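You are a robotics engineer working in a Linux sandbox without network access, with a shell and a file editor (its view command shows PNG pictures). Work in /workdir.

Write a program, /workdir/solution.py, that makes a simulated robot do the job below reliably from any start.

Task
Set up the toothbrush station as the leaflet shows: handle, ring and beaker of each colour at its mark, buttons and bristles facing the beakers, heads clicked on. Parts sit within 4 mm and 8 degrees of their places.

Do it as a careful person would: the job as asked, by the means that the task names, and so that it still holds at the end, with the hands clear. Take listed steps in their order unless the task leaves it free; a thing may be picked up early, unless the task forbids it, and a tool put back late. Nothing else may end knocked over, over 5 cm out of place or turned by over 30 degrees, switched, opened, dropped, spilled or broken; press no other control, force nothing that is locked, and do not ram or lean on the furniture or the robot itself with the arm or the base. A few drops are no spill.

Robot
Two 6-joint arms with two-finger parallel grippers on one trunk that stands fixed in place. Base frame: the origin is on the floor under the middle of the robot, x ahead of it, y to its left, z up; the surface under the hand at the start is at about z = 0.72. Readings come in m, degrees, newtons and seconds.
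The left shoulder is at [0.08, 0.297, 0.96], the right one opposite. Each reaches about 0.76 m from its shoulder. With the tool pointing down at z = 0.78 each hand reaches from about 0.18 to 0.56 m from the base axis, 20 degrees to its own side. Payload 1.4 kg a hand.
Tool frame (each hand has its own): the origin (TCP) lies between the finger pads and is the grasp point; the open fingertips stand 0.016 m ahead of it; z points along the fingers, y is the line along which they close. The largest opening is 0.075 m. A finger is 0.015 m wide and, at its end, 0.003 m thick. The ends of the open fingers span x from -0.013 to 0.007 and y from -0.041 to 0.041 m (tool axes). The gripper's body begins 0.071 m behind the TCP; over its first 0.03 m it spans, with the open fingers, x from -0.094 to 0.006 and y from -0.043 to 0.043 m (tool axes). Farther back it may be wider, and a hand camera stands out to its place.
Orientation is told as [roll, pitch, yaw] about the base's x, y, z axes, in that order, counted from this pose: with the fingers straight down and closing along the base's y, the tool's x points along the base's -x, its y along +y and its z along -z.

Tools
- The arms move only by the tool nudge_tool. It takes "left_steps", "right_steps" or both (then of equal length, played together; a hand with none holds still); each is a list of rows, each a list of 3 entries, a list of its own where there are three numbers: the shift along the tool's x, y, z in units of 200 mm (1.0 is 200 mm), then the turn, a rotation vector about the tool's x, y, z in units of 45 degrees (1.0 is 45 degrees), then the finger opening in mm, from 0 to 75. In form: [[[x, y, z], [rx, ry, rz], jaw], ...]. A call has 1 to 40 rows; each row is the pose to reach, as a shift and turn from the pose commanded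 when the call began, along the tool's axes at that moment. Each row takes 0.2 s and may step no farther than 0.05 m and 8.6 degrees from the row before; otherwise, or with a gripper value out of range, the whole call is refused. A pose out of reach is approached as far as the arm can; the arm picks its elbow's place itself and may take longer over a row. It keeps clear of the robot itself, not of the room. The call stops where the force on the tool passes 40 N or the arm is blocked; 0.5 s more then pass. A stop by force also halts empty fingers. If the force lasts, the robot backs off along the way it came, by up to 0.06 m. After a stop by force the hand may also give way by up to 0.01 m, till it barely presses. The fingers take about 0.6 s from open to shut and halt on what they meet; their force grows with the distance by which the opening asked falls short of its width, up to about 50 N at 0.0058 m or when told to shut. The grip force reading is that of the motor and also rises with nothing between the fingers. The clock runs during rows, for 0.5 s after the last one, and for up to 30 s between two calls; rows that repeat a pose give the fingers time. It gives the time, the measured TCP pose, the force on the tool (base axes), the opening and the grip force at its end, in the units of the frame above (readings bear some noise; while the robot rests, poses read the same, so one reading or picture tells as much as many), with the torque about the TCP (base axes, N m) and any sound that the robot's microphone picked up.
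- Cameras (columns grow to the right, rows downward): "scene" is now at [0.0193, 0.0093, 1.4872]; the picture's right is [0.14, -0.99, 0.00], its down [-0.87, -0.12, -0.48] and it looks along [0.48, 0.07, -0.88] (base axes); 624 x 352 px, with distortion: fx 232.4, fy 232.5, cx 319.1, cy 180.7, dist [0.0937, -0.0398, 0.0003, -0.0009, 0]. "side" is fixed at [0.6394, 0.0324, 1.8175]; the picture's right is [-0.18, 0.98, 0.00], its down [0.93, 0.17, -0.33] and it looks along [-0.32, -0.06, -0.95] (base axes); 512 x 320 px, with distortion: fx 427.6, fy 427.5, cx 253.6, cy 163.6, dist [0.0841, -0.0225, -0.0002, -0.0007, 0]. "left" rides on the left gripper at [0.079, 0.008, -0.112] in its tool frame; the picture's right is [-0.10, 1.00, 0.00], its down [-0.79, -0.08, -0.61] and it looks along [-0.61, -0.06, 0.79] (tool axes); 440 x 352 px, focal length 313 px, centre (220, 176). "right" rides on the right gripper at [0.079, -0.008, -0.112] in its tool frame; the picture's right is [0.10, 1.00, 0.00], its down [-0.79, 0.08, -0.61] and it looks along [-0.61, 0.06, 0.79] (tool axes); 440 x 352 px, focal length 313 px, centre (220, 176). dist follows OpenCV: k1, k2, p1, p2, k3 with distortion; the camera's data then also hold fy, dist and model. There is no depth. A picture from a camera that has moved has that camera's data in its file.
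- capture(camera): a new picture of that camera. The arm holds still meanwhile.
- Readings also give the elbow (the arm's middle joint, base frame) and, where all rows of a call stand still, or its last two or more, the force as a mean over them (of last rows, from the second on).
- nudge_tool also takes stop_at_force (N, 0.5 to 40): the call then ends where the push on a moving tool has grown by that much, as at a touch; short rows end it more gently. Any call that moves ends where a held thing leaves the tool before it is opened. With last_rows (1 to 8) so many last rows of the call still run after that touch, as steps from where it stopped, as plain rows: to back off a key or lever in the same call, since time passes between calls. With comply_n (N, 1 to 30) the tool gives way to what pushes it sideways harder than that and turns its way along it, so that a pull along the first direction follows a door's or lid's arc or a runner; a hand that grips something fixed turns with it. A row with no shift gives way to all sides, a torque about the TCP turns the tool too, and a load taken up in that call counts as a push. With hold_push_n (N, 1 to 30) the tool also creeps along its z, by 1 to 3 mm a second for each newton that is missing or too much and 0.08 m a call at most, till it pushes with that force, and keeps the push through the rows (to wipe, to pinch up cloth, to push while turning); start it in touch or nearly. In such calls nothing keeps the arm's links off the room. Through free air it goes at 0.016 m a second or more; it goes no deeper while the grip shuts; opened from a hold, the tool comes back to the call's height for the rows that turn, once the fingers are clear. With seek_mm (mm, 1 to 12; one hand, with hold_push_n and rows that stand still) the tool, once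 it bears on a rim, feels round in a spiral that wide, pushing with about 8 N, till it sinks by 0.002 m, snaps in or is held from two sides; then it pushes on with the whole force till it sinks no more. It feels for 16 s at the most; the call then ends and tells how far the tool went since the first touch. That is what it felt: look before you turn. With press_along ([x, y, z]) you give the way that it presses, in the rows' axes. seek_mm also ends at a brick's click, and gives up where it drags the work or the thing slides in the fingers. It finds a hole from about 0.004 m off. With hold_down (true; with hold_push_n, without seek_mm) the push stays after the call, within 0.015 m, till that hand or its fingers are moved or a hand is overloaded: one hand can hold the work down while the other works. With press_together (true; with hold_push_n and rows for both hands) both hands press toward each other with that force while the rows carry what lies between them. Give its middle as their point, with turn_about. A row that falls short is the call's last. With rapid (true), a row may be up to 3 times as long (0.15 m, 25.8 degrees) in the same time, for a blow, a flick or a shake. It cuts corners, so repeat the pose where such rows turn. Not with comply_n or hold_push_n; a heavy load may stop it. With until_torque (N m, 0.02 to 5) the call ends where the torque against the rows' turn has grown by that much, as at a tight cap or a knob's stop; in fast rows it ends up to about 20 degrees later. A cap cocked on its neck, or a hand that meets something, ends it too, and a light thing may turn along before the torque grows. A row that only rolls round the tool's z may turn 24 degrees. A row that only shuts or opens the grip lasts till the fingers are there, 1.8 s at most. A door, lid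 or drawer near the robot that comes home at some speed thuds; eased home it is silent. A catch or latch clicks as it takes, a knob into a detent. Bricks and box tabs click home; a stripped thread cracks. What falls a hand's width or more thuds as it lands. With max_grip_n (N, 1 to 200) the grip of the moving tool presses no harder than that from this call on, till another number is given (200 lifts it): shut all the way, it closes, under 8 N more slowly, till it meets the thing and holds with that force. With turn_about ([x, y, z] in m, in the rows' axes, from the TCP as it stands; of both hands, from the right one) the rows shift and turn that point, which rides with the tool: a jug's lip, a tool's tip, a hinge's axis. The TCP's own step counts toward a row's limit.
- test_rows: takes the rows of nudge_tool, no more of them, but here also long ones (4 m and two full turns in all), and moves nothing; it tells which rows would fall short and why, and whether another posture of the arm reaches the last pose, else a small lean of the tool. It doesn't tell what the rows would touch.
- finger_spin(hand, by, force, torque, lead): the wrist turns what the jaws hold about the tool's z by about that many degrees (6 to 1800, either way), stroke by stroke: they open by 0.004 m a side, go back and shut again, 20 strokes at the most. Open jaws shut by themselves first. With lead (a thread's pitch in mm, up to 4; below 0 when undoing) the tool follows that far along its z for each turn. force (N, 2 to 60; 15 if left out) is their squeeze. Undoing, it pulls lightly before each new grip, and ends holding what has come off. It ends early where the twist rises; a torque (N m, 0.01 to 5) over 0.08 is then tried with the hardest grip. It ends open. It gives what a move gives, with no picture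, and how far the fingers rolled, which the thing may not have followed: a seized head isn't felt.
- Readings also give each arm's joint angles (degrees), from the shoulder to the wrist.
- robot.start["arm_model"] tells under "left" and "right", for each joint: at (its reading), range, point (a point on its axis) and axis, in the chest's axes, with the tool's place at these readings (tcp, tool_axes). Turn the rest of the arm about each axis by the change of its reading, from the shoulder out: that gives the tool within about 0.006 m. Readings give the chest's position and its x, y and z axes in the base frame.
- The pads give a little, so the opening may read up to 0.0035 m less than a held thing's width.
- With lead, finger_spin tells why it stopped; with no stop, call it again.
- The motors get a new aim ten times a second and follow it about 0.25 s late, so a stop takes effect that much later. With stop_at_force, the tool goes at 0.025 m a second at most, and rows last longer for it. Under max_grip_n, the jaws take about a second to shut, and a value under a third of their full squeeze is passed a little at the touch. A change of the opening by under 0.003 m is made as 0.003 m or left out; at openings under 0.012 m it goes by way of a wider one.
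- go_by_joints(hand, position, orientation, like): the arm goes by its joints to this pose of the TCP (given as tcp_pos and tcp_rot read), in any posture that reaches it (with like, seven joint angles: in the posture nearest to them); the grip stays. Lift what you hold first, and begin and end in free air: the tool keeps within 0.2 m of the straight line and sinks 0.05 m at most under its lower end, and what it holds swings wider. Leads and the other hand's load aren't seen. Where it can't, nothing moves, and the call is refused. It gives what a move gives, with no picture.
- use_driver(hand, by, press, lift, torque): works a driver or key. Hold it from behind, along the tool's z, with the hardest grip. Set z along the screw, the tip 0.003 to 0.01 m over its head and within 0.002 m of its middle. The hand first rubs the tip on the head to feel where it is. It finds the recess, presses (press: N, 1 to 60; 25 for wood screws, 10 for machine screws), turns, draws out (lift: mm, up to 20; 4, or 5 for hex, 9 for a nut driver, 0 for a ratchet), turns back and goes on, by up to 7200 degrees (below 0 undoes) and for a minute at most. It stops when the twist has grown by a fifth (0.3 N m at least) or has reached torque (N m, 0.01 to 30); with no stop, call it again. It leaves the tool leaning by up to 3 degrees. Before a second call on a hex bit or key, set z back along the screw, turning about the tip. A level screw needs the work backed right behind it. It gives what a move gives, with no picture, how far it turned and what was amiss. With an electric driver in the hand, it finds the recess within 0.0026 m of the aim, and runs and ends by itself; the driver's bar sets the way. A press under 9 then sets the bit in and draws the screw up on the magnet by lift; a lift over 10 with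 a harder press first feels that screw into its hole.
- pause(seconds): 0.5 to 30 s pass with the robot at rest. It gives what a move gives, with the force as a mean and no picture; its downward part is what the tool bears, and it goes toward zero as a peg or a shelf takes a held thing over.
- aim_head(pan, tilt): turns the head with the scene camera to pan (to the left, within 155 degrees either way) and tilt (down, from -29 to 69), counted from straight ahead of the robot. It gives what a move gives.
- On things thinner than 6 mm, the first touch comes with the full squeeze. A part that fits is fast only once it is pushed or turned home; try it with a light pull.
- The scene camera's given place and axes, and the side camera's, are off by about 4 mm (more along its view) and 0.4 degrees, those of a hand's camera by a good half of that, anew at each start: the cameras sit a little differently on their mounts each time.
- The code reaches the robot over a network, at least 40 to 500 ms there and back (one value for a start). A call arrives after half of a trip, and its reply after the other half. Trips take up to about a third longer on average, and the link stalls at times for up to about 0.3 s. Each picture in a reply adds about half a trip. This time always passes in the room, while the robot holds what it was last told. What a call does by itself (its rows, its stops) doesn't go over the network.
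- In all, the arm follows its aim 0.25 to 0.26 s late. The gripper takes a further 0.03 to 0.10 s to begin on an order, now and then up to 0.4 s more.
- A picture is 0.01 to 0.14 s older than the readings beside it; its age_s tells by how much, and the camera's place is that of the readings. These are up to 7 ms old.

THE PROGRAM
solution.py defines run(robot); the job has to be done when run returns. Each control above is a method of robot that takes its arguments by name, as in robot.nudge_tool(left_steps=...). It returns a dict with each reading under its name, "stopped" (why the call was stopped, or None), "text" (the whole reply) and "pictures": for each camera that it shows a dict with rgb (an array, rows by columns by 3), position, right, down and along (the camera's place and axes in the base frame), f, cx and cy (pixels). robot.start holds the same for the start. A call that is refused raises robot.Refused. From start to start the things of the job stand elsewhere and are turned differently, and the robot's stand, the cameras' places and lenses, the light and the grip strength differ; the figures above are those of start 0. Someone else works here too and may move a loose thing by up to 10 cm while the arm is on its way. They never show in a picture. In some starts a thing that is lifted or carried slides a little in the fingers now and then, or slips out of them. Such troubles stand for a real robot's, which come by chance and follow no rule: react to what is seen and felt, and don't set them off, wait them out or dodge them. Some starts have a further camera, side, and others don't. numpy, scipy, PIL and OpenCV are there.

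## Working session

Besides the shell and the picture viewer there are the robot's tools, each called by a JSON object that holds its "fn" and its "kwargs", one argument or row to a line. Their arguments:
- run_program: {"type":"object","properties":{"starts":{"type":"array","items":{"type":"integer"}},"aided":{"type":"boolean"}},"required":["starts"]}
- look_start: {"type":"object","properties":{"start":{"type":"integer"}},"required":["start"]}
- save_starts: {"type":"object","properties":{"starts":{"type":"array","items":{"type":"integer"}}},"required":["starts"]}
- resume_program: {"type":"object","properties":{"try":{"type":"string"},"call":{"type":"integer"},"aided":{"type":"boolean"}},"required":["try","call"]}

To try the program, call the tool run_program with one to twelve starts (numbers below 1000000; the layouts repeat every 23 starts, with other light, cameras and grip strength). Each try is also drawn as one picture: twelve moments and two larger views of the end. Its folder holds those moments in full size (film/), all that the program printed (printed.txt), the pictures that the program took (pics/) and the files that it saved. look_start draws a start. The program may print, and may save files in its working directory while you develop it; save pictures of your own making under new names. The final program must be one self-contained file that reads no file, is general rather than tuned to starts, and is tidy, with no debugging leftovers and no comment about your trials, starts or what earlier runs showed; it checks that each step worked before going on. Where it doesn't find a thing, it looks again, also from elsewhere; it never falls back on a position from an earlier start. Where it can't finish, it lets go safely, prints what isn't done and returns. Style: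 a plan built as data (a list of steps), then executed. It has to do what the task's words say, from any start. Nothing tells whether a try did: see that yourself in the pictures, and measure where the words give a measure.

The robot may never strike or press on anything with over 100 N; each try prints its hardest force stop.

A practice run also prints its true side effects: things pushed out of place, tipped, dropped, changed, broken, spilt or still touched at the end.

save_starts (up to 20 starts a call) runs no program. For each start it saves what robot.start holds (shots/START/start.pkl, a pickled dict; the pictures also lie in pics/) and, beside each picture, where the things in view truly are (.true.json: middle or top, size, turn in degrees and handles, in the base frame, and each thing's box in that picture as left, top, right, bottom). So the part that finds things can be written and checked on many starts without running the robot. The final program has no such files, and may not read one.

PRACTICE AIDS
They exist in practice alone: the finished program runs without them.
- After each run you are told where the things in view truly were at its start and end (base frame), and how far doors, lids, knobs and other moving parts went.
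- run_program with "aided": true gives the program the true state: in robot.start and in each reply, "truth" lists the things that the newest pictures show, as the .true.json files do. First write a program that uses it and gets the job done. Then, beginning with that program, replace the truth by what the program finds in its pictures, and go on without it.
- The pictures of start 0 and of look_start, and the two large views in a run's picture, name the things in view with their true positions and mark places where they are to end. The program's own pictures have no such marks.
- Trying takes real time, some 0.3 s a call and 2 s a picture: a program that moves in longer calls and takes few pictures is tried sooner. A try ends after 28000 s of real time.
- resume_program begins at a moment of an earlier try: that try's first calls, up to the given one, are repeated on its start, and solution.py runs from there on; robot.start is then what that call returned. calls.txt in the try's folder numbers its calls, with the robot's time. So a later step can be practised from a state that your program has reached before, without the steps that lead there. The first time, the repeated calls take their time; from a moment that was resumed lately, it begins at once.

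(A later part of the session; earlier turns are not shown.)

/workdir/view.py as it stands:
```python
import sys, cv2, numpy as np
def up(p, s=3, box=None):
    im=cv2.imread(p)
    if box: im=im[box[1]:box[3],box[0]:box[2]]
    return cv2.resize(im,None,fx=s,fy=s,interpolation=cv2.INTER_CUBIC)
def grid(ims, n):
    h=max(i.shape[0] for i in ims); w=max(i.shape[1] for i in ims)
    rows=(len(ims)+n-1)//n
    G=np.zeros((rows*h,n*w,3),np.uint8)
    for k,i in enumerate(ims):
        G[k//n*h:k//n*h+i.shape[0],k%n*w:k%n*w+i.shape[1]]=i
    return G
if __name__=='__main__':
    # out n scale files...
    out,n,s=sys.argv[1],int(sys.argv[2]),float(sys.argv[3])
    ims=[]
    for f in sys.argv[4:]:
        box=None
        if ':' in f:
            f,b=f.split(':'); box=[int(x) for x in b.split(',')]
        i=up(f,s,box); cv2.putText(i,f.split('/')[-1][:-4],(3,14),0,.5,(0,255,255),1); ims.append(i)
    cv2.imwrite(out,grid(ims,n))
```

View /workdir/v/a.png

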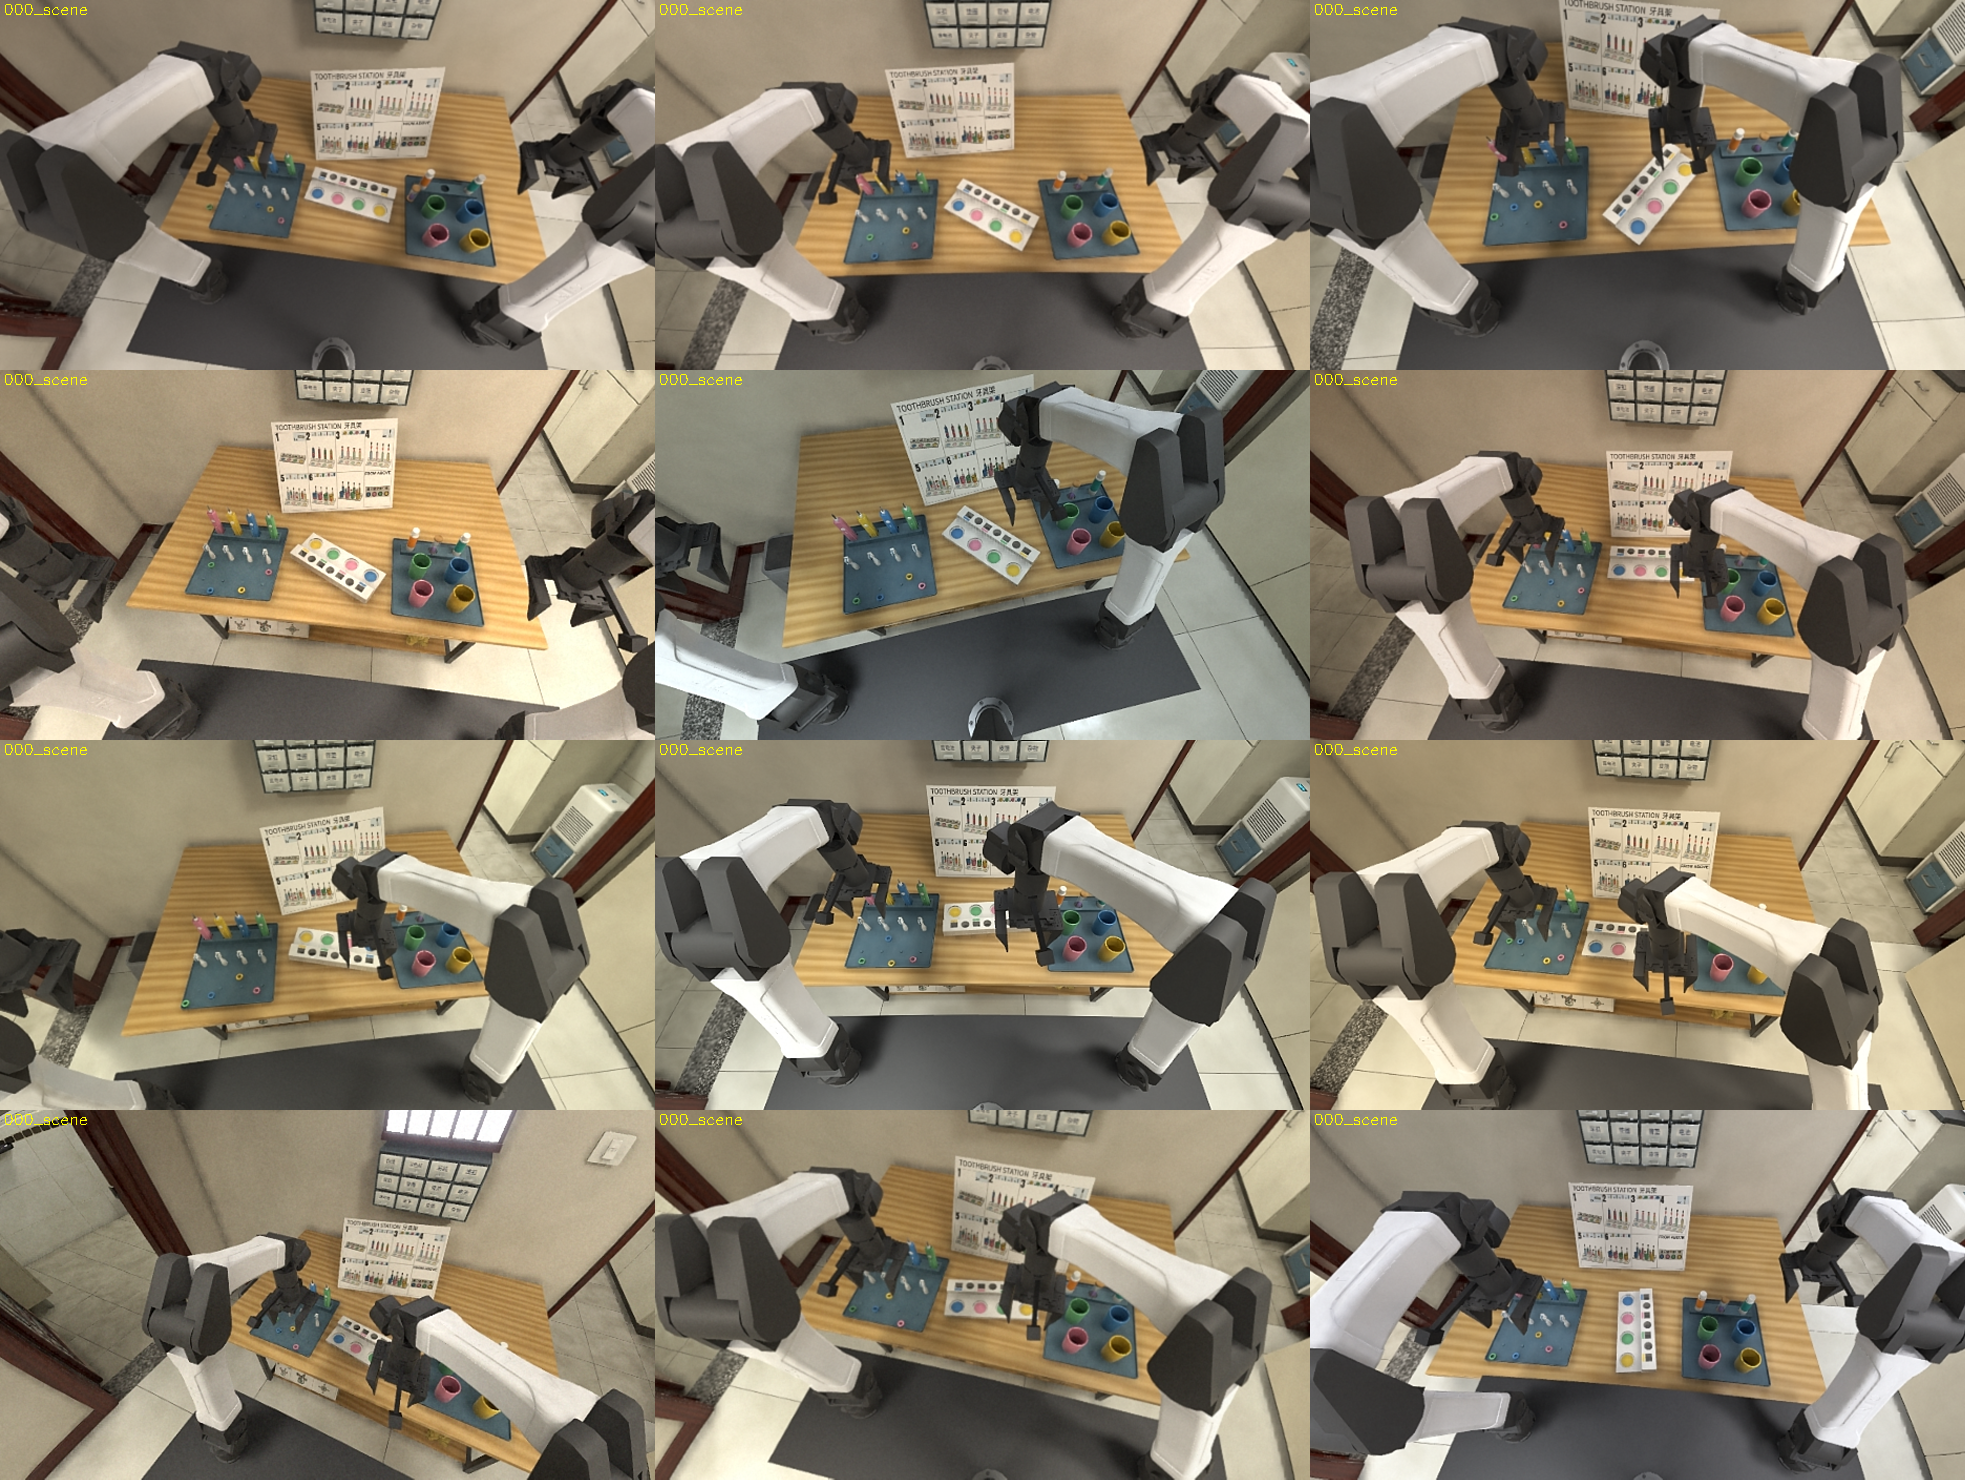

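```bash
cd /workdir; python3 view.py v/a.png 3 1.05 $(for s in 12 13 14 15 16 17 18 19 20 21 22; do echo shots/$s/pics/000_scene.png; done)
python3 - <<'E'
import json,glob,pickle
for s in range(23):
    T={}
    for f in glob.glob(f'shots/{s}/pics/*.true.json'):
        for t in json.load(open(f))['things']: T[t['name']]=t
    d=pickle.load(open(f'shots/{s}/start.pkl','rb'))
    def g(n):
        t=T.get(n)
        return '%.3f %6.3f %4.0f'%(t['centre'][0],t['centre'][1],t['yaw']) if t else '-'*17
    print(s,'B',g('toothbrush station base'),'| gH',g('green brush handle'),'| pH',g('pink brush handle'),'| or',g('orange toothpaste dispenser'),'| mi',g('mint toothpaste dispenser'),'| T',g('sand timer'),len(T),[n for n in T if T[n]['tilt']], 'side' in d['pictures'],T['toothbrush station base']['foot_top_z'])
E
```

```text
0 B 0.414  0.006 -100 | gH 0.470  0.222  -90 | pH 0.470  0.408  -90 | or 0.478 -0.240  -90 | mi 0.478 -0.390  -90 | T 0.429 -0.201 -154 16 [] True [0.72, 0.754]
1 B 0.380 -0.003 -121 | gH 0.468  0.221  -88 | pH 0.462  0.407  -88 | or 0.474 -0.236  -86 | mi 0.484 -0.385  -86 | T 0.479 -0.310  -86 16 [] True [0.72, 0.754]
2 B 0.360 -0.054  -42 | gH 0.470  0.172  -90 | pH 0.470  0.358  -90 | or 0.478 -0.290  -90 | mi 0.478 -0.440  -90 | T 0.478 -0.365  -90 16 [] True [0.72, 0.754]
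3 B 0.532  0.045   61 | gH 0.620  0.272  -90 | pH 0.620  0.458  -90 | or 0.623 -0.192  -92 | mi 0.619 -0.341  -92 | T 0.621 -0.267  -92 16 [] True [0.72, 0.754]
4 B 0.410 -0.101 -139 | gH 0.520  0.122  -90 | pH 0.520  0.308  -90 | or 0.528 -0.340  -90 | mi 0.528 -0.490  -90 | T 0.528 -0.415  -90 16 [] True [0.72, 0.754]
5 B 0.541  0.042  -87 | gH 0.570  0.272  -90 | pH 0.570  0.458  -90 | or 0.571 -0.186  -88 | mi 0.577 -0.336  -88 | T 0.574 -0.261  -88 16 [] True [0.72, 0.754]
6 B 0.483 -0.061   75 | gH 0.561  0.175  -92 | pH 0.567  0.361  -92 | or 0.566 -0.292  -90 | mi 0.567 -0.442  -90 | T 0.566 -0.367  -90 16 [] True [0.72, 0.754]
7 B 0.522  0.010   94 | gH 0.570  0.222  -90 | pH 0.570  0.408  -90 | or 0.567 -0.238  -90 | mi 0.568 -0.388  -90 | T 0.568 -0.313  -90 16 [] True [0.72, 0.754]
8 B 0.514  0.111  -91 | gH 0.620  0.322  -90 | pH 0.620  0.508  -90 | or 0.620 -0.136  -87 | mi 0.627 -0.286  -87 | T 0.623 -0.211  -87 16 [] True [0.72, 0.754]
9 B 0.505  0.104 -100 | gH 0.620  0.322  -90 | pH 0.620  0.508  -90 | or 0.628 -0.140  -90 | mi 0.628 -0.290  -90 | T 0.628 -0.215  -90 16 [] True [0.72, 0.754]
10 B 0.438  0.100  -80 | gH 0.520  0.322  -90 | pH 0.520  0.508  -90 | or 0.528 -0.140  -90 | mi 0.528 -0.290  -90 | T 0.528 -0.215  -90 16 [] True [0.72, 0.754]
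11 B 0.379  0.076 -173 | gH 0.469  0.312  -90 | pH 0.470  0.498  -90 | or 0.472 -0.138  -90 | mi 0.471 -0.288  -90 | T 0.471 -0.213  -90 16 [] True [0.72, 0.754]
12 B 0.545  0.096 -103 | gH 0.620  0.322  -90 | pH 0.620  0.508  -90 | or 0.628 -0.140  -90 | mi 0.628 -0.290  -90 | T 0.628 -0.215  -90 16 [] True [0.72, 0.754]
13 B 0.549 -0.004  -91 | gH 0.570  0.222  -90 | pH 0.570  0.408  -90 | or 0.578 -0.240  -90 | mi 0.578 -0.390  -90 | T 0.578 -0.315  -90 16 [] True [0.72, 0.754]
14 B 0.402  0.055  -83 | gH 0.470  0.272  -90 | pH 0.470  0.458  -90 | or 0.478 -0.190  -90 | mi 0.478 -0.340  -90 | T 0.437 -0.152    4 14 [] True [0.72, 0.754]
15 B 0.513 -0.054  -79 | gH 0.570  0.172  -90 | pH 0.570  0.358  -90 | or 0.574 -0.292  -91 | mi 0.570 -0.442  -91 | T 0.605 -0.356  -27 16 [] True [0.72, 0.754]
16 B 0.484 -0.004  -86 | gH 0.520  0.222  -90 | pH 0.520  0.408  -90 | or 0.528 -0.240  -90 | mi 0.528 -0.390  -90 | T 0.528 -0.315  -90 16 [] True [0.72, 0.754]
17 B 0.516 -0.024    4 | gH 0.618  0.176  -90 | pH 0.617  0.362  -90 | or 0.628 -0.290  -90 | mi 0.628 -0.440  -90 | T 0.661 -0.353   47 16 ['sand timer'] True [0.72, 0.754]
18 B 0.438 -0.055  -90 | gH 0.470  0.172  -90 | pH 0.470  0.358  -90 | or 0.478 -0.290  -90 | mi 0.478 -0.440  -90 | T 0.478 -0.365  -90 16 [] True [0.72, 0.754]
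19 B 0.423  0.049  -71 | gH 0.520  0.272  -90 | pH 0.520  0.458  -90 | or 0.528 -0.190  -90 | mi 0.528 -0.340  -90 | T 0.528 -0.265  -90 16 [] True [0.72, 0.754]
20 B 0.466  0.010  -97 | gH 0.570  0.222  -90 | pH 0.570  0.408  -90 | or 0.578 -0.240  -90 | mi 0.578 -0.390  -90 | T 0.578 -0.315  -90 16 [] True [0.72, 0.754]
21 B 0.465 -0.001 -109 | gH 0.570  0.222  -90 | pH 0.570  0.408  -90 | or 0.578 -0.240  -90 | mi 0.578 -0.390  -90 | T 0.578 -0.315  -90 16 [] True [0.72, 0.754]
22 B 0.492 -0.054  118 | gH 0.561  0.173  -88 | pH 0.556  0.359  -88 | or 0.578 -0.290  -90 | mi 0.578 -0.440  -90 | T 0.578 -0.365  -90 16 [] True [0.72, 0.754]
```

View /workdir/v/a.png

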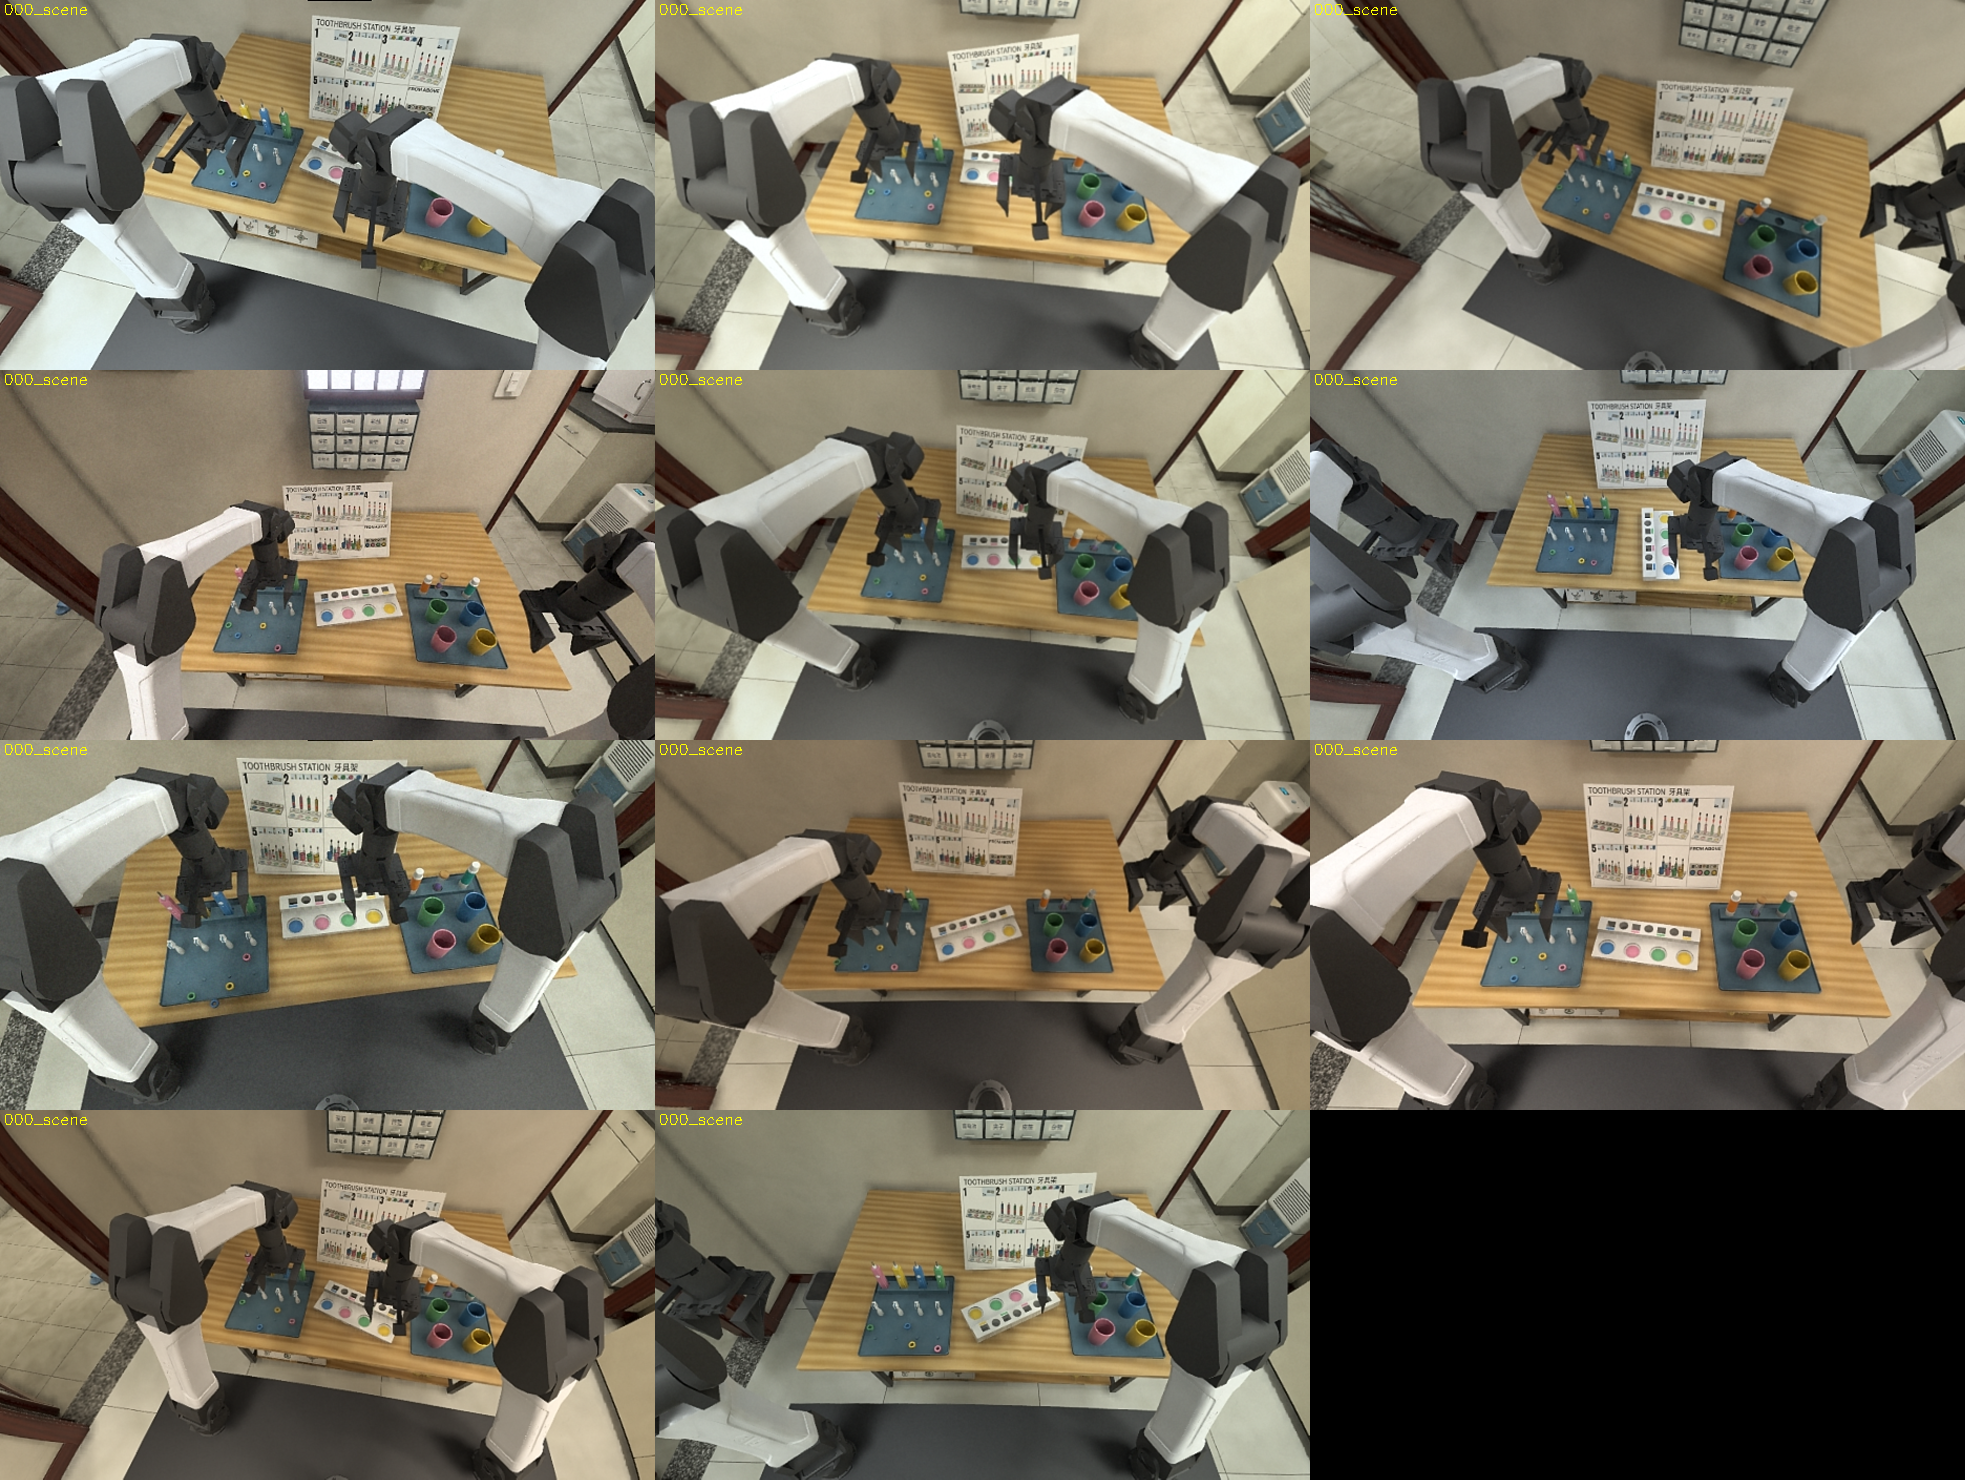

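```bash
cd /workdir; cat > kin.py <<'E'
import numpy as np
from scipy.spatial.transform import Rotation as Rot
R0=np.diag([-1.,1,-1])
def rpy(r,p,y): return Rot.from_euler('xyz',[r,p,y],degrees=True).as_matrix()@R0
def to_rpy(R): return Rot.from_matrix(R@R0).as_euler('xyz',degrees=True)
def fk(m,q,chest=np.array([0,0,.96])):
    R=np.eye(3); t=np.zeros(3); pts=[]
    for a,p,ax,qq in zip(m['at'],m['point'],m['axis'],q):
        p=np.array(p); pts.append(R@p+t+chest)
        Ri=Rot.from_rotvec(np.array(ax)*np.radians(qq-a)).as_matrix()
        t=t+R@(p-Ri@p); R=R@Ri
    return R@np.array(m['tcp'])+t+chest, R@np.array(m['tool_axes']).T, pts
L1,L2,L3=0.264,0.2522,0.0742
WOFF=np.array([-0.0438,0,-0.1662])
def ik(hand,p,R):
    s=1 if hand=='left' else -1
    W=p+R@WOFF-np.array([0.06,0.3*s,0.96])
    az=np.arctan2(W[1],W[0]); e=np.array([np.cos(az),np.sin(az),0]); n=np.array([-e[1],e[0],0])
    z=R[:,2]; zn=z@n; d=z-zn*n; d/=np.linalg.norm(d)
    J=W-L3*d; r=J@e-0.02; h=J[2]; D=np.hypot(r,h)
    c=(D*D-L1*L1-L2*L2)/(2*L1*L2)
    if abs(c)>1: return None
    b=np.arccos(c); q2=np.arctan2(r,h)-np.arctan2(L2*np.sin(b),L1+L2*np.cos(b))
    tot=np.arctan2(d@e,d[2])%(2*np.pi)
    q3=np.degrees(b)+13.77; q2=np.degrees(q2); q4=np.degrees(tot)-q2-q3
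    a5=np.cross(d,n)
    q5=90+s*np.degrees(np.arcsin(zn))
    q6=np.degrees(np.arctan2(-np.cross(a5,-R[:,0])@z,a5@-R[:,0]))*s
    return np.array([-s*np.degrees(az),q2,0,q3,q4,q5,q6]),D
E
python3 - <<'E'
import pickle,numpy as np
from kin import *
np.set_printoptions(precision=2,suppress=True)
d=pickle.load(open('shots/1/start.pkl','rb'))
for h in ('left','right'):
    m=d['arm_model'][h]
    for q in ([10,20,0,80,50,70,30],[-30,50,0,60,10,120,-50]):
        p,R,_=fk(m,q); print(h,q,ik(h,p,R))
import cv2
def ray(P,u,v):
    K=np.array([[P['f'],0,P['cx']],[0,P.get('fy',P['f']),P['cy']],[0,0,1]])
    x,y=cv2.undistortPoints(np.array([[[u,v]]],float),K,P.get('dist',np.zeros(5)))[0,0]
    return P['right']*x+P['down']*y+P['along']
P=d['pictures']['scene']
for uv,z in (((240,149.5),.72),((342,142),.72),((219.5,66),.95),((341.5,59.5),.95),((219.5,66),.92),((341.5,59.5),.92)):
    r=ray(P,*uv); print(np.round(P['position']+r*(z-P['position'][2])/r[2],3).tolist())
E
```

```text
left [10, 20, 0, 80, 50, 70, 30] (array([10.02, 19.96,  0.  , 80.04, 49.99, 70.01, 30.03]), np.float64(0.4322971101966441))
left [-30, 50, 0, 60, 10, 120, -50] (array([-30.01,  49.94,   0.  ,  60.09,   9.96, 119.99, -50.  ]), np.float64(0.4746173912840701))
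right [10, 20, 0, 80, 50, 70, 30] (array([10.02, 19.96,  0.  , 80.06, 49.97, 70.01, 30.02]), np.float64(0.4322516224429049))
right [-30, 50, 0, 60, 10, 120, -50] (array([-30.01,  49.94,   0.  ,  60.15,   9.91, 119.98, -50.  ]), np.float64(0.474522304737559))
[0.632, 0.315, 0.72]
[0.668, -0.104, 0.72]
[0.827, 0.349, 0.95]
[0.868, -0.093, 0.95]
[0.872, 0.369, 0.92]
[0.915, -0.098, 0.92]
```

```bash
cd /workdir; cat kin.py > solution.py; cat >> solution.py <<'E'
import pickle
LOG=[]
def run(robot):
    def log(tag,r):
        LOG.append((tag,r)); print(tag, list(r.get('pictures',{}))); print(r['text']); 
    def go(h,p,o):
        try:
            r=robot.go_by_joints(hand=h,position=[float(x) for x in p],orientation=[float(x) for x in o])
            print('go',h,p,o,'->',r[h+'_tcp_pos'],r[h+'_tcp_rot'],r['time_s'],r['stopped'],r[h+'_contact_force'])
            return r
        except robot.Refused as e: print('refused',p,o,e)
    def cap(c):
        r=robot.capture(camera=c); LOG.append(('cap',r)); return r
    log('go',go('left',[.45,.3,1.02],[0,-40,0]))
    for y,z,x in ((.24,1.0,.68),(.12,1.0,.68),(.12,.9,.64),(.24,.92,.63)):
        go('left',[x,y,z],[0,-40,0]); r=cap('left')
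    log('cap',r)
    go('left',[.45,.3,1.02],[0,-40,0])
    go('right',[.45,-.2,1.02],[0,-40,0])
    for y,z,x in ((-.03,1.0,.69),(-.03,.9,.65),(.05,.9,.64)):
        go('right',[x,y,z],[0,-40,10]); cap('right')
    go('right',[.45,-.1,1.0],[0,-20,0])
    go('right',[.45,-.03,.88],[0,0,0]); cap('right')
    go('right',[.45,.03,.86],[0,0,0]); cap('right')
    r=robot.nudge_tool(right_steps=[[[0,0,-.1],[0,0,0],40],[[0,0,-.2],[0,0,0],40]]); log('nudge',r)
    r=robot.nudge_tool(right_steps=[[[0,0,-.1],[0,0,0],0]]*5); log('nudge',r)
    r=robot.test_rows(right_steps=[[[0,0,-2],[0,0,0],0]]); print(r)
    r=robot.pause(seconds=0.5); log('pause',r)
    go('right',[.38,-.3,.95],[0,0,0]); cap('right')
    go('right',[.42,-.31,.88],[0,-30,0]); cap('right')
    go('right',[.38,-.3,.98],[0,0,0])
    go('left',[.40,.31,.92],[0,-10,0]); cap('left')
    go('left',[.38,.31,.86],[0,-30,0]); cap('left')
    cap('scene')
    pickle.dump(LOG,open('log.pkl','wb'))
E
```

```text
(no output)
```

{"fn": "run_program", "kwargs": {
  "starts": [1],
  "aided": true
}}

```text
start 1: the program ran to its end; ended at 22 s after 36 calls; force stops 0; side effects: none; picture: runs/004_start1/film.png
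truly, at the start (base frame, m): toothbrush station base middle [0.38, -0.003, 0.737], turned -121.0 degrees; blue brush handle middle [0.466, 0.283, 0.796], turned -88.0 degrees; blue marker ring middle [0.246, 0.348, 0.729], turned -158.0 degrees; pink brush handle middle [0.462, 0.407, 0.796], turned -88.0 degrees; pink marker ring middle [0.276, 0.236, 0.729], turned 62.0 degrees; green brush handle middle [0.468, 0.221, 0.796], turned -88.0 degrees; green marker ring middle [0.306, 0.377, 0.729], turned 146.0 degrees; yellow brush handle middle [0.464, 0.345, 0.796], turned -88.0 degrees; yellow marker ring middle [0.326, 0.269, 0.729], turned 9.0 degrees; blue rinsing beaker middle [0.39, -0.371, 0.764], turned -86.0 degrees; pink rinsing beaker middle [0.287, -0.268, 0.764], turned -86.0 degrees; green rinsing beaker middle [0.382, -0.262, 0.764], turned -86.0 degrees; yellow rinsing beaker middle [0.295, -0.378, 0.764], turned -86.0 degrees; mint toothpaste dispenser middle [0.484, -0.385, 0.779], turned -86.0 degrees; sand timer middle [0.479, -0.31, 0.766], turned -86.0 degrees; orange toothpaste dispenser middle [0.474, -0.236, 0.779], turned -86.0 degrees
truly, at the end (base frame, m): toothbrush station base middle [0.38, -0.003, 0.737], turned -121.0 degrees; blue brush handle middle [0.466, 0.283, 0.796], turned -88.0 degrees; blue marker ring middle [0.246, 0.348, 0.729], turned -158.0 degrees; pink brush handle middle [0.462, 0.407, 0.796], turned -88.0 degrees; pink marker ring middle [0.276, 0.236, 0.729], turned 62.0 degrees; green brush handle middle [0.468, 0.221, 0.796], turned -88.0 degrees; green marker ring middle [0.306, 0.377, 0.729], turned 146.0 degrees; yellow brush handle middle [0.464, 0.345, 0.796], turned -88.0 degrees; yellow marker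 ring middle [0.326, 0.269, 0.729], turned 9.0 degrees; blue rinsing beaker middle [0.39, -0.371, 0.764], turned -86.0 degrees; pink rinsing beaker middle [0.287, -0.268, 0.764], turned -86.0 degrees; green rinsing beaker middle [0.382, -0.262, 0.764], turned -86.0 degrees; yellow rinsing beaker middle [0.295, -0.378, 0.764], turned -86.0 degrees; mint toothpaste dispenser middle [0.484, -0.385, 0.779], turned -86.0 degrees; sand timer middle [0.479, -0.31, 0.766], turned -86.0 degrees; orange toothpaste dispenser middle [0.474, -0.236, 0.779], turned -86.0 degrees
 'yaw': 9.0, 'tilt': 0, 'foot_top_z': [0.725, 0.733]}, {'name': 'blue rinsing beaker', 'centre': [0.39, -0.371, 0.764], 'size': [0.055, 0.052, 0.078], 'yaw': -86.0, 'tilt': 0, 'foot_top_z': [0.725, 0.803]}, {'name': 'pink rinsing beaker', 'centre': [0.287, -0.268, 0.764], 'size': [0.055, 0.052, 0.078], 'yaw': -86.0, 'tilt': 0, 'foot_top_z': [0.725, 0.803]}, {'name': 'green rinsing beaker', 'centre': [0.382, -0.262, 0.764], 'size': [0.055, 0.052, 0.078], 'yaw': -86.0, 'tilt': 0, 'foot_top_z': [0.725, 0.803]}, {'name': 'yellow rinsing beaker', 'centre': [0.295, -0.378, 0.764], 'size': [0.055, 0.052, 0.078], 'yaw': -86.0, 'tilt': 0, 'foot_top_z': [0.725, 0.803]}, {'name': 'mint toothpaste dispenser', 'centre': [0.484, -0.385, 0.779], 'size': [0.026, 0.026, 0.108], 'yaw': -86.0, 'tilt': 0, 'foot_top_z': [0.725, 0.833]}, {'name': 'sand timer', 'centre': [0.479, -0.31, 0.766], 'size': [0.026, 0.026, 0.082], 'yaw': -86.0, 'tilt': 0, 'foot_top_z': [0.725, 0.807]}, {'name': 'orange toothpaste dispenser', 'centre': [0.474, -0.236, 0.779], 'size': [0.026, 0.026, 0.108], 'yaw': -86.0, 'tilt': 0, 'foot_top_z': [0.725, 0.833]}], 'pictures': {}}
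pause []
time_s: 15.0
left_tcp_pos: [0.4521, 0.2994, 1.0196]
left_tcp_rot: [0.3, -40.3, 0.0]
left_contact_force: [0.9, -0.4, -0.6]
left_mean force: [0.88, -0.39, -0.06]
left_torque: [0.02, -0.06, 0.02]
left_width: 0.075
left_finger_force: 0.1
left_joint angles: [0.3, -0.4, 0.0, 102.5, 37.6, 90.5, 0.2]
left_elbow: [0.0779, 0.3, 1.224]
right_tcp_pos: [0.4445, -0.0338, 0.8934]
right_tcp_rot: [0.3, -0.6, 0.0]
right_contact_force: [2.3, 0.6, -0.7]
right_mean force: [1.95, 0.99, -0.03]
right_torque: [0.01, 0.02, -0.03]
right_width: 0.0
right_finger_force: 45.6
right_joint angles: [31.9, 62.9, 0.0, 28.5, 87.9, 90.0, 31.8]
right_elbow: [0.2771, -0.1649, 1.08]
chest position: [-0.0, 0.0, 0.96]
chest axes: [[1.0, 0.0, 0.0], [0.0, 1.0, 0.0], [0.0, 0.0, 1.0]]
head pan, tilt: [-0.6, 59.2]
go right [0.38, -0.3, 0.95] [0, 0, 0] -> [0.3806, -0.3011, 0.9481] [-0.3, 0.2, -0.2] 16.5 None [4.5, -0.1, 1.1]
go right [0.42, -0.31, 0.88] [0, -30, 0] -> [0.4219, -0.3092, 0.8803] [0.0, -29.9, -0.2] 17.9 None [3.7, -0.2, 0.9]
go right [0.38, -0.3, 0.98] [0, 0, 0] -> [0.3779, -0.3006, 0.9805] [-0.1, 0.1, -0.2] 19.4 None [-2.8, 0.1, -1.3]
go left [0.4, 0.31, 0.92] [0, -10, 0] -> [0.3982, 0.3084, 0.9178] [-0.1, -9.5, 0.1] 20.4 None [2.9, 0.0, 0.4]
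go left [0.38, 0.31, 0.86] [0, -30, 0] -> [0.3826, 0.3098, 0.8606] [0.0, -30.0, 0.1] 21.9 None [3.4, -0.3, -0.2]
```

```bash
cd /workdir; ls runs/004_start1 runs/004_start1/pics; cut -c1-260 runs/004_start1/printed.txt | grep -v -E '^(left|right|chest|head)' ; cat runs/004_start1/calls.txt | head -20 | cut -c1-200
```

```text
runs/004_start1:
calls.txt
film
film.png
log.pkl
pics
printed.txt
solution.py

runs/004_start1/pics:
000_left.json
000_left.png
000_right.json
000_right.png
000_scene.json
000_scene.png
000_side.json
000_side.png
003_left.json
003_left.png
005_left.json
005_left.png
007_left.json
007_left.png
009_left.json
009_left.png
014_right.json
014_right.png
016_right.json
016_right.png
018_right.json
018_right.png
021_right.json
021_right.png
024_right.json
024_right.png
031_right.json
031_right.png
033_right.json
033_right.png
036_left.json
036_left.png
039_left.json
039_left.png
040_scene.json
040_scene.png
go left [0.45, 0.3, 1.02] [0, -40, 0] -> [0.4522, 0.3007, 1.022] [0.0, -40.4, -0.1] 1.0 None [-3.8, -0.8, -2.2]
go []
time_s: 1.0
refused [0.68, 0.24, 1.0] [0, -40, 0] it found no way there; nothing moved
refused [0.68, 0.12, 1.0] [0, -40, 0] it found no way there; nothing moved
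go left [0.64, 0.12, 0.9] [0, -40, 0] -> [0.6382, 0.1183, 0.9011] [0.4, -39.4, -0.5] 3.1 None [10.1, -3.0, 1.3]
go left [0.63, 0.24, 0.92] [0, -40, 0] -> [0.6289, 0.2455, 0.9113] [0.6, -39.2, 0.4] 4.3 None [6.2, -0.2, 0.1]
cap ['left']
taken
go left [0.45, 0.3, 1.02] [0, -40, 0] -> [0.4522, 0.2991, 1.0197] [0.3, -40.3, -0.1] 5.8 None [3.4, -0.6, 1.3]
go right [0.45, -0.2, 1.02] [0, -40, 0] -> [0.4515, -0.1989, 1.0197] [0.4, -40.1, 0.0] 7.1 None [-0.2, -0.2, 0.0]
refused [0.69, -0.03, 1.0] [0, -40, 10] it found no way there; nothing moved
refused [0.65, -0.03, 0.9] [0, -40, 10] it found no way there; nothing moved
refused [0.64, 0.05, 0.9] [0, -40, 10] it found no way there; nothing moved
go right [0.45, -0.1, 1.0] [0, -20, 0] -> [0.45, -0.1014, 1.0017] [-0.2, -20.1, 0.1] 9.3 None [-4.3, -2.2, -1.8]
go right [0.45, -0.03, 0.88] [0, 0, 0] -> [0.45, -0.0332, 0.8794] [0.1, -0.4, 0.0] 10.5 None [-5.6, -3.2, -0.3]
refused [0.45, 0.03, 0.86] [0, 0, 0] it found no way there; nothing moved
nudge []
time_s: 12.5
nudge []
time_s: 13.8
{'stopped': None, 'text': 'right hand would fall short: row 1 (row 1: joint 4 at its end (1 is at the shoulder); short by 0.396 m and 0.0 degrees; no clear posture reaches the last pose from here)', 'right hand would fall short': 'row 1 (row 1: joint 4 at its 
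pause []
time_s: 15.0
go right [0.38, -0.3, 0.95] [0, 0, 0] -> [0.3806, -0.3011, 0.9481] [-0.3, 0.2, -0.2] 16.5 None [4.5, -0.1, 1.1]
go right [0.42, -0.31, 0.88] [0, -30, 0] -> [0.4219, -0.3092, 0.8803] [0.0, -29.9, -0.2] 17.9 None [3.7, -0.2, 0.9]
go right [0.38, -0.3, 0.98] [0, 0, 0] -> [0.3779, -0.3006, 0.9805] [-0.1, 0.1, -0.2] 19.4 None [-2.8, 0.1, -1.3]
go left [0.4, 0.31, 0.92] [0, -10, 0] -> [0.3982, 0.3084, 0.9178] [-0.1, -9.5, 0.1] 20.4 None [2.9, 0.0, 0.4]
go left [0.38, 0.31, 0.86] [0, -30, 0] -> [0.3826, 0.3098, 0.8606] [0.0, -30.0, 0.1] 21.9 None [3.4, -0.3, -0.2]
1 1.0 s go_by_joints
2 1.3 s capture
3 1.6 s capture
4 3.1 s go_by_joints
5 3.2 s capture
6 4.3 s go_by_joints
7 4.4 s capture
8 5.8 s go_by_joints
9 7.1 s go_by_joints
10 7.4 s capture
11 7.6 s capture
12 7.9 s capture
13 9.3 s go_by_joints
14 10.5 s go_by_joints
15 10.6 s capture
16 11.0 s capture
17 12.5 s nudge_tool
18 13.8 s nudge_tool
19 13.9 s test_rows
20 15.0 s pause
```

```bash
cd /workdir; P=runs/004_start1/pics; python3 - <<'E'
import cv2
from view import *
P='runs/004_start1/pics/'
ims=[cv2.rotate(up(P+f+'.png',2.2),cv2.ROTATE_180) for f in ('003_left','007_left','009_left','014_right')]
cv2.imwrite('v/a.png',grid(ims,2))
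ims=[cv2.rotate(up(P+f+'.png',2),cv2.ROTATE_180) for f in ('021_right','031_right','033_right','039_left')]
cv2.imwrite('v/b.png',grid(ims,2))
E
```

```text
(no output)
```

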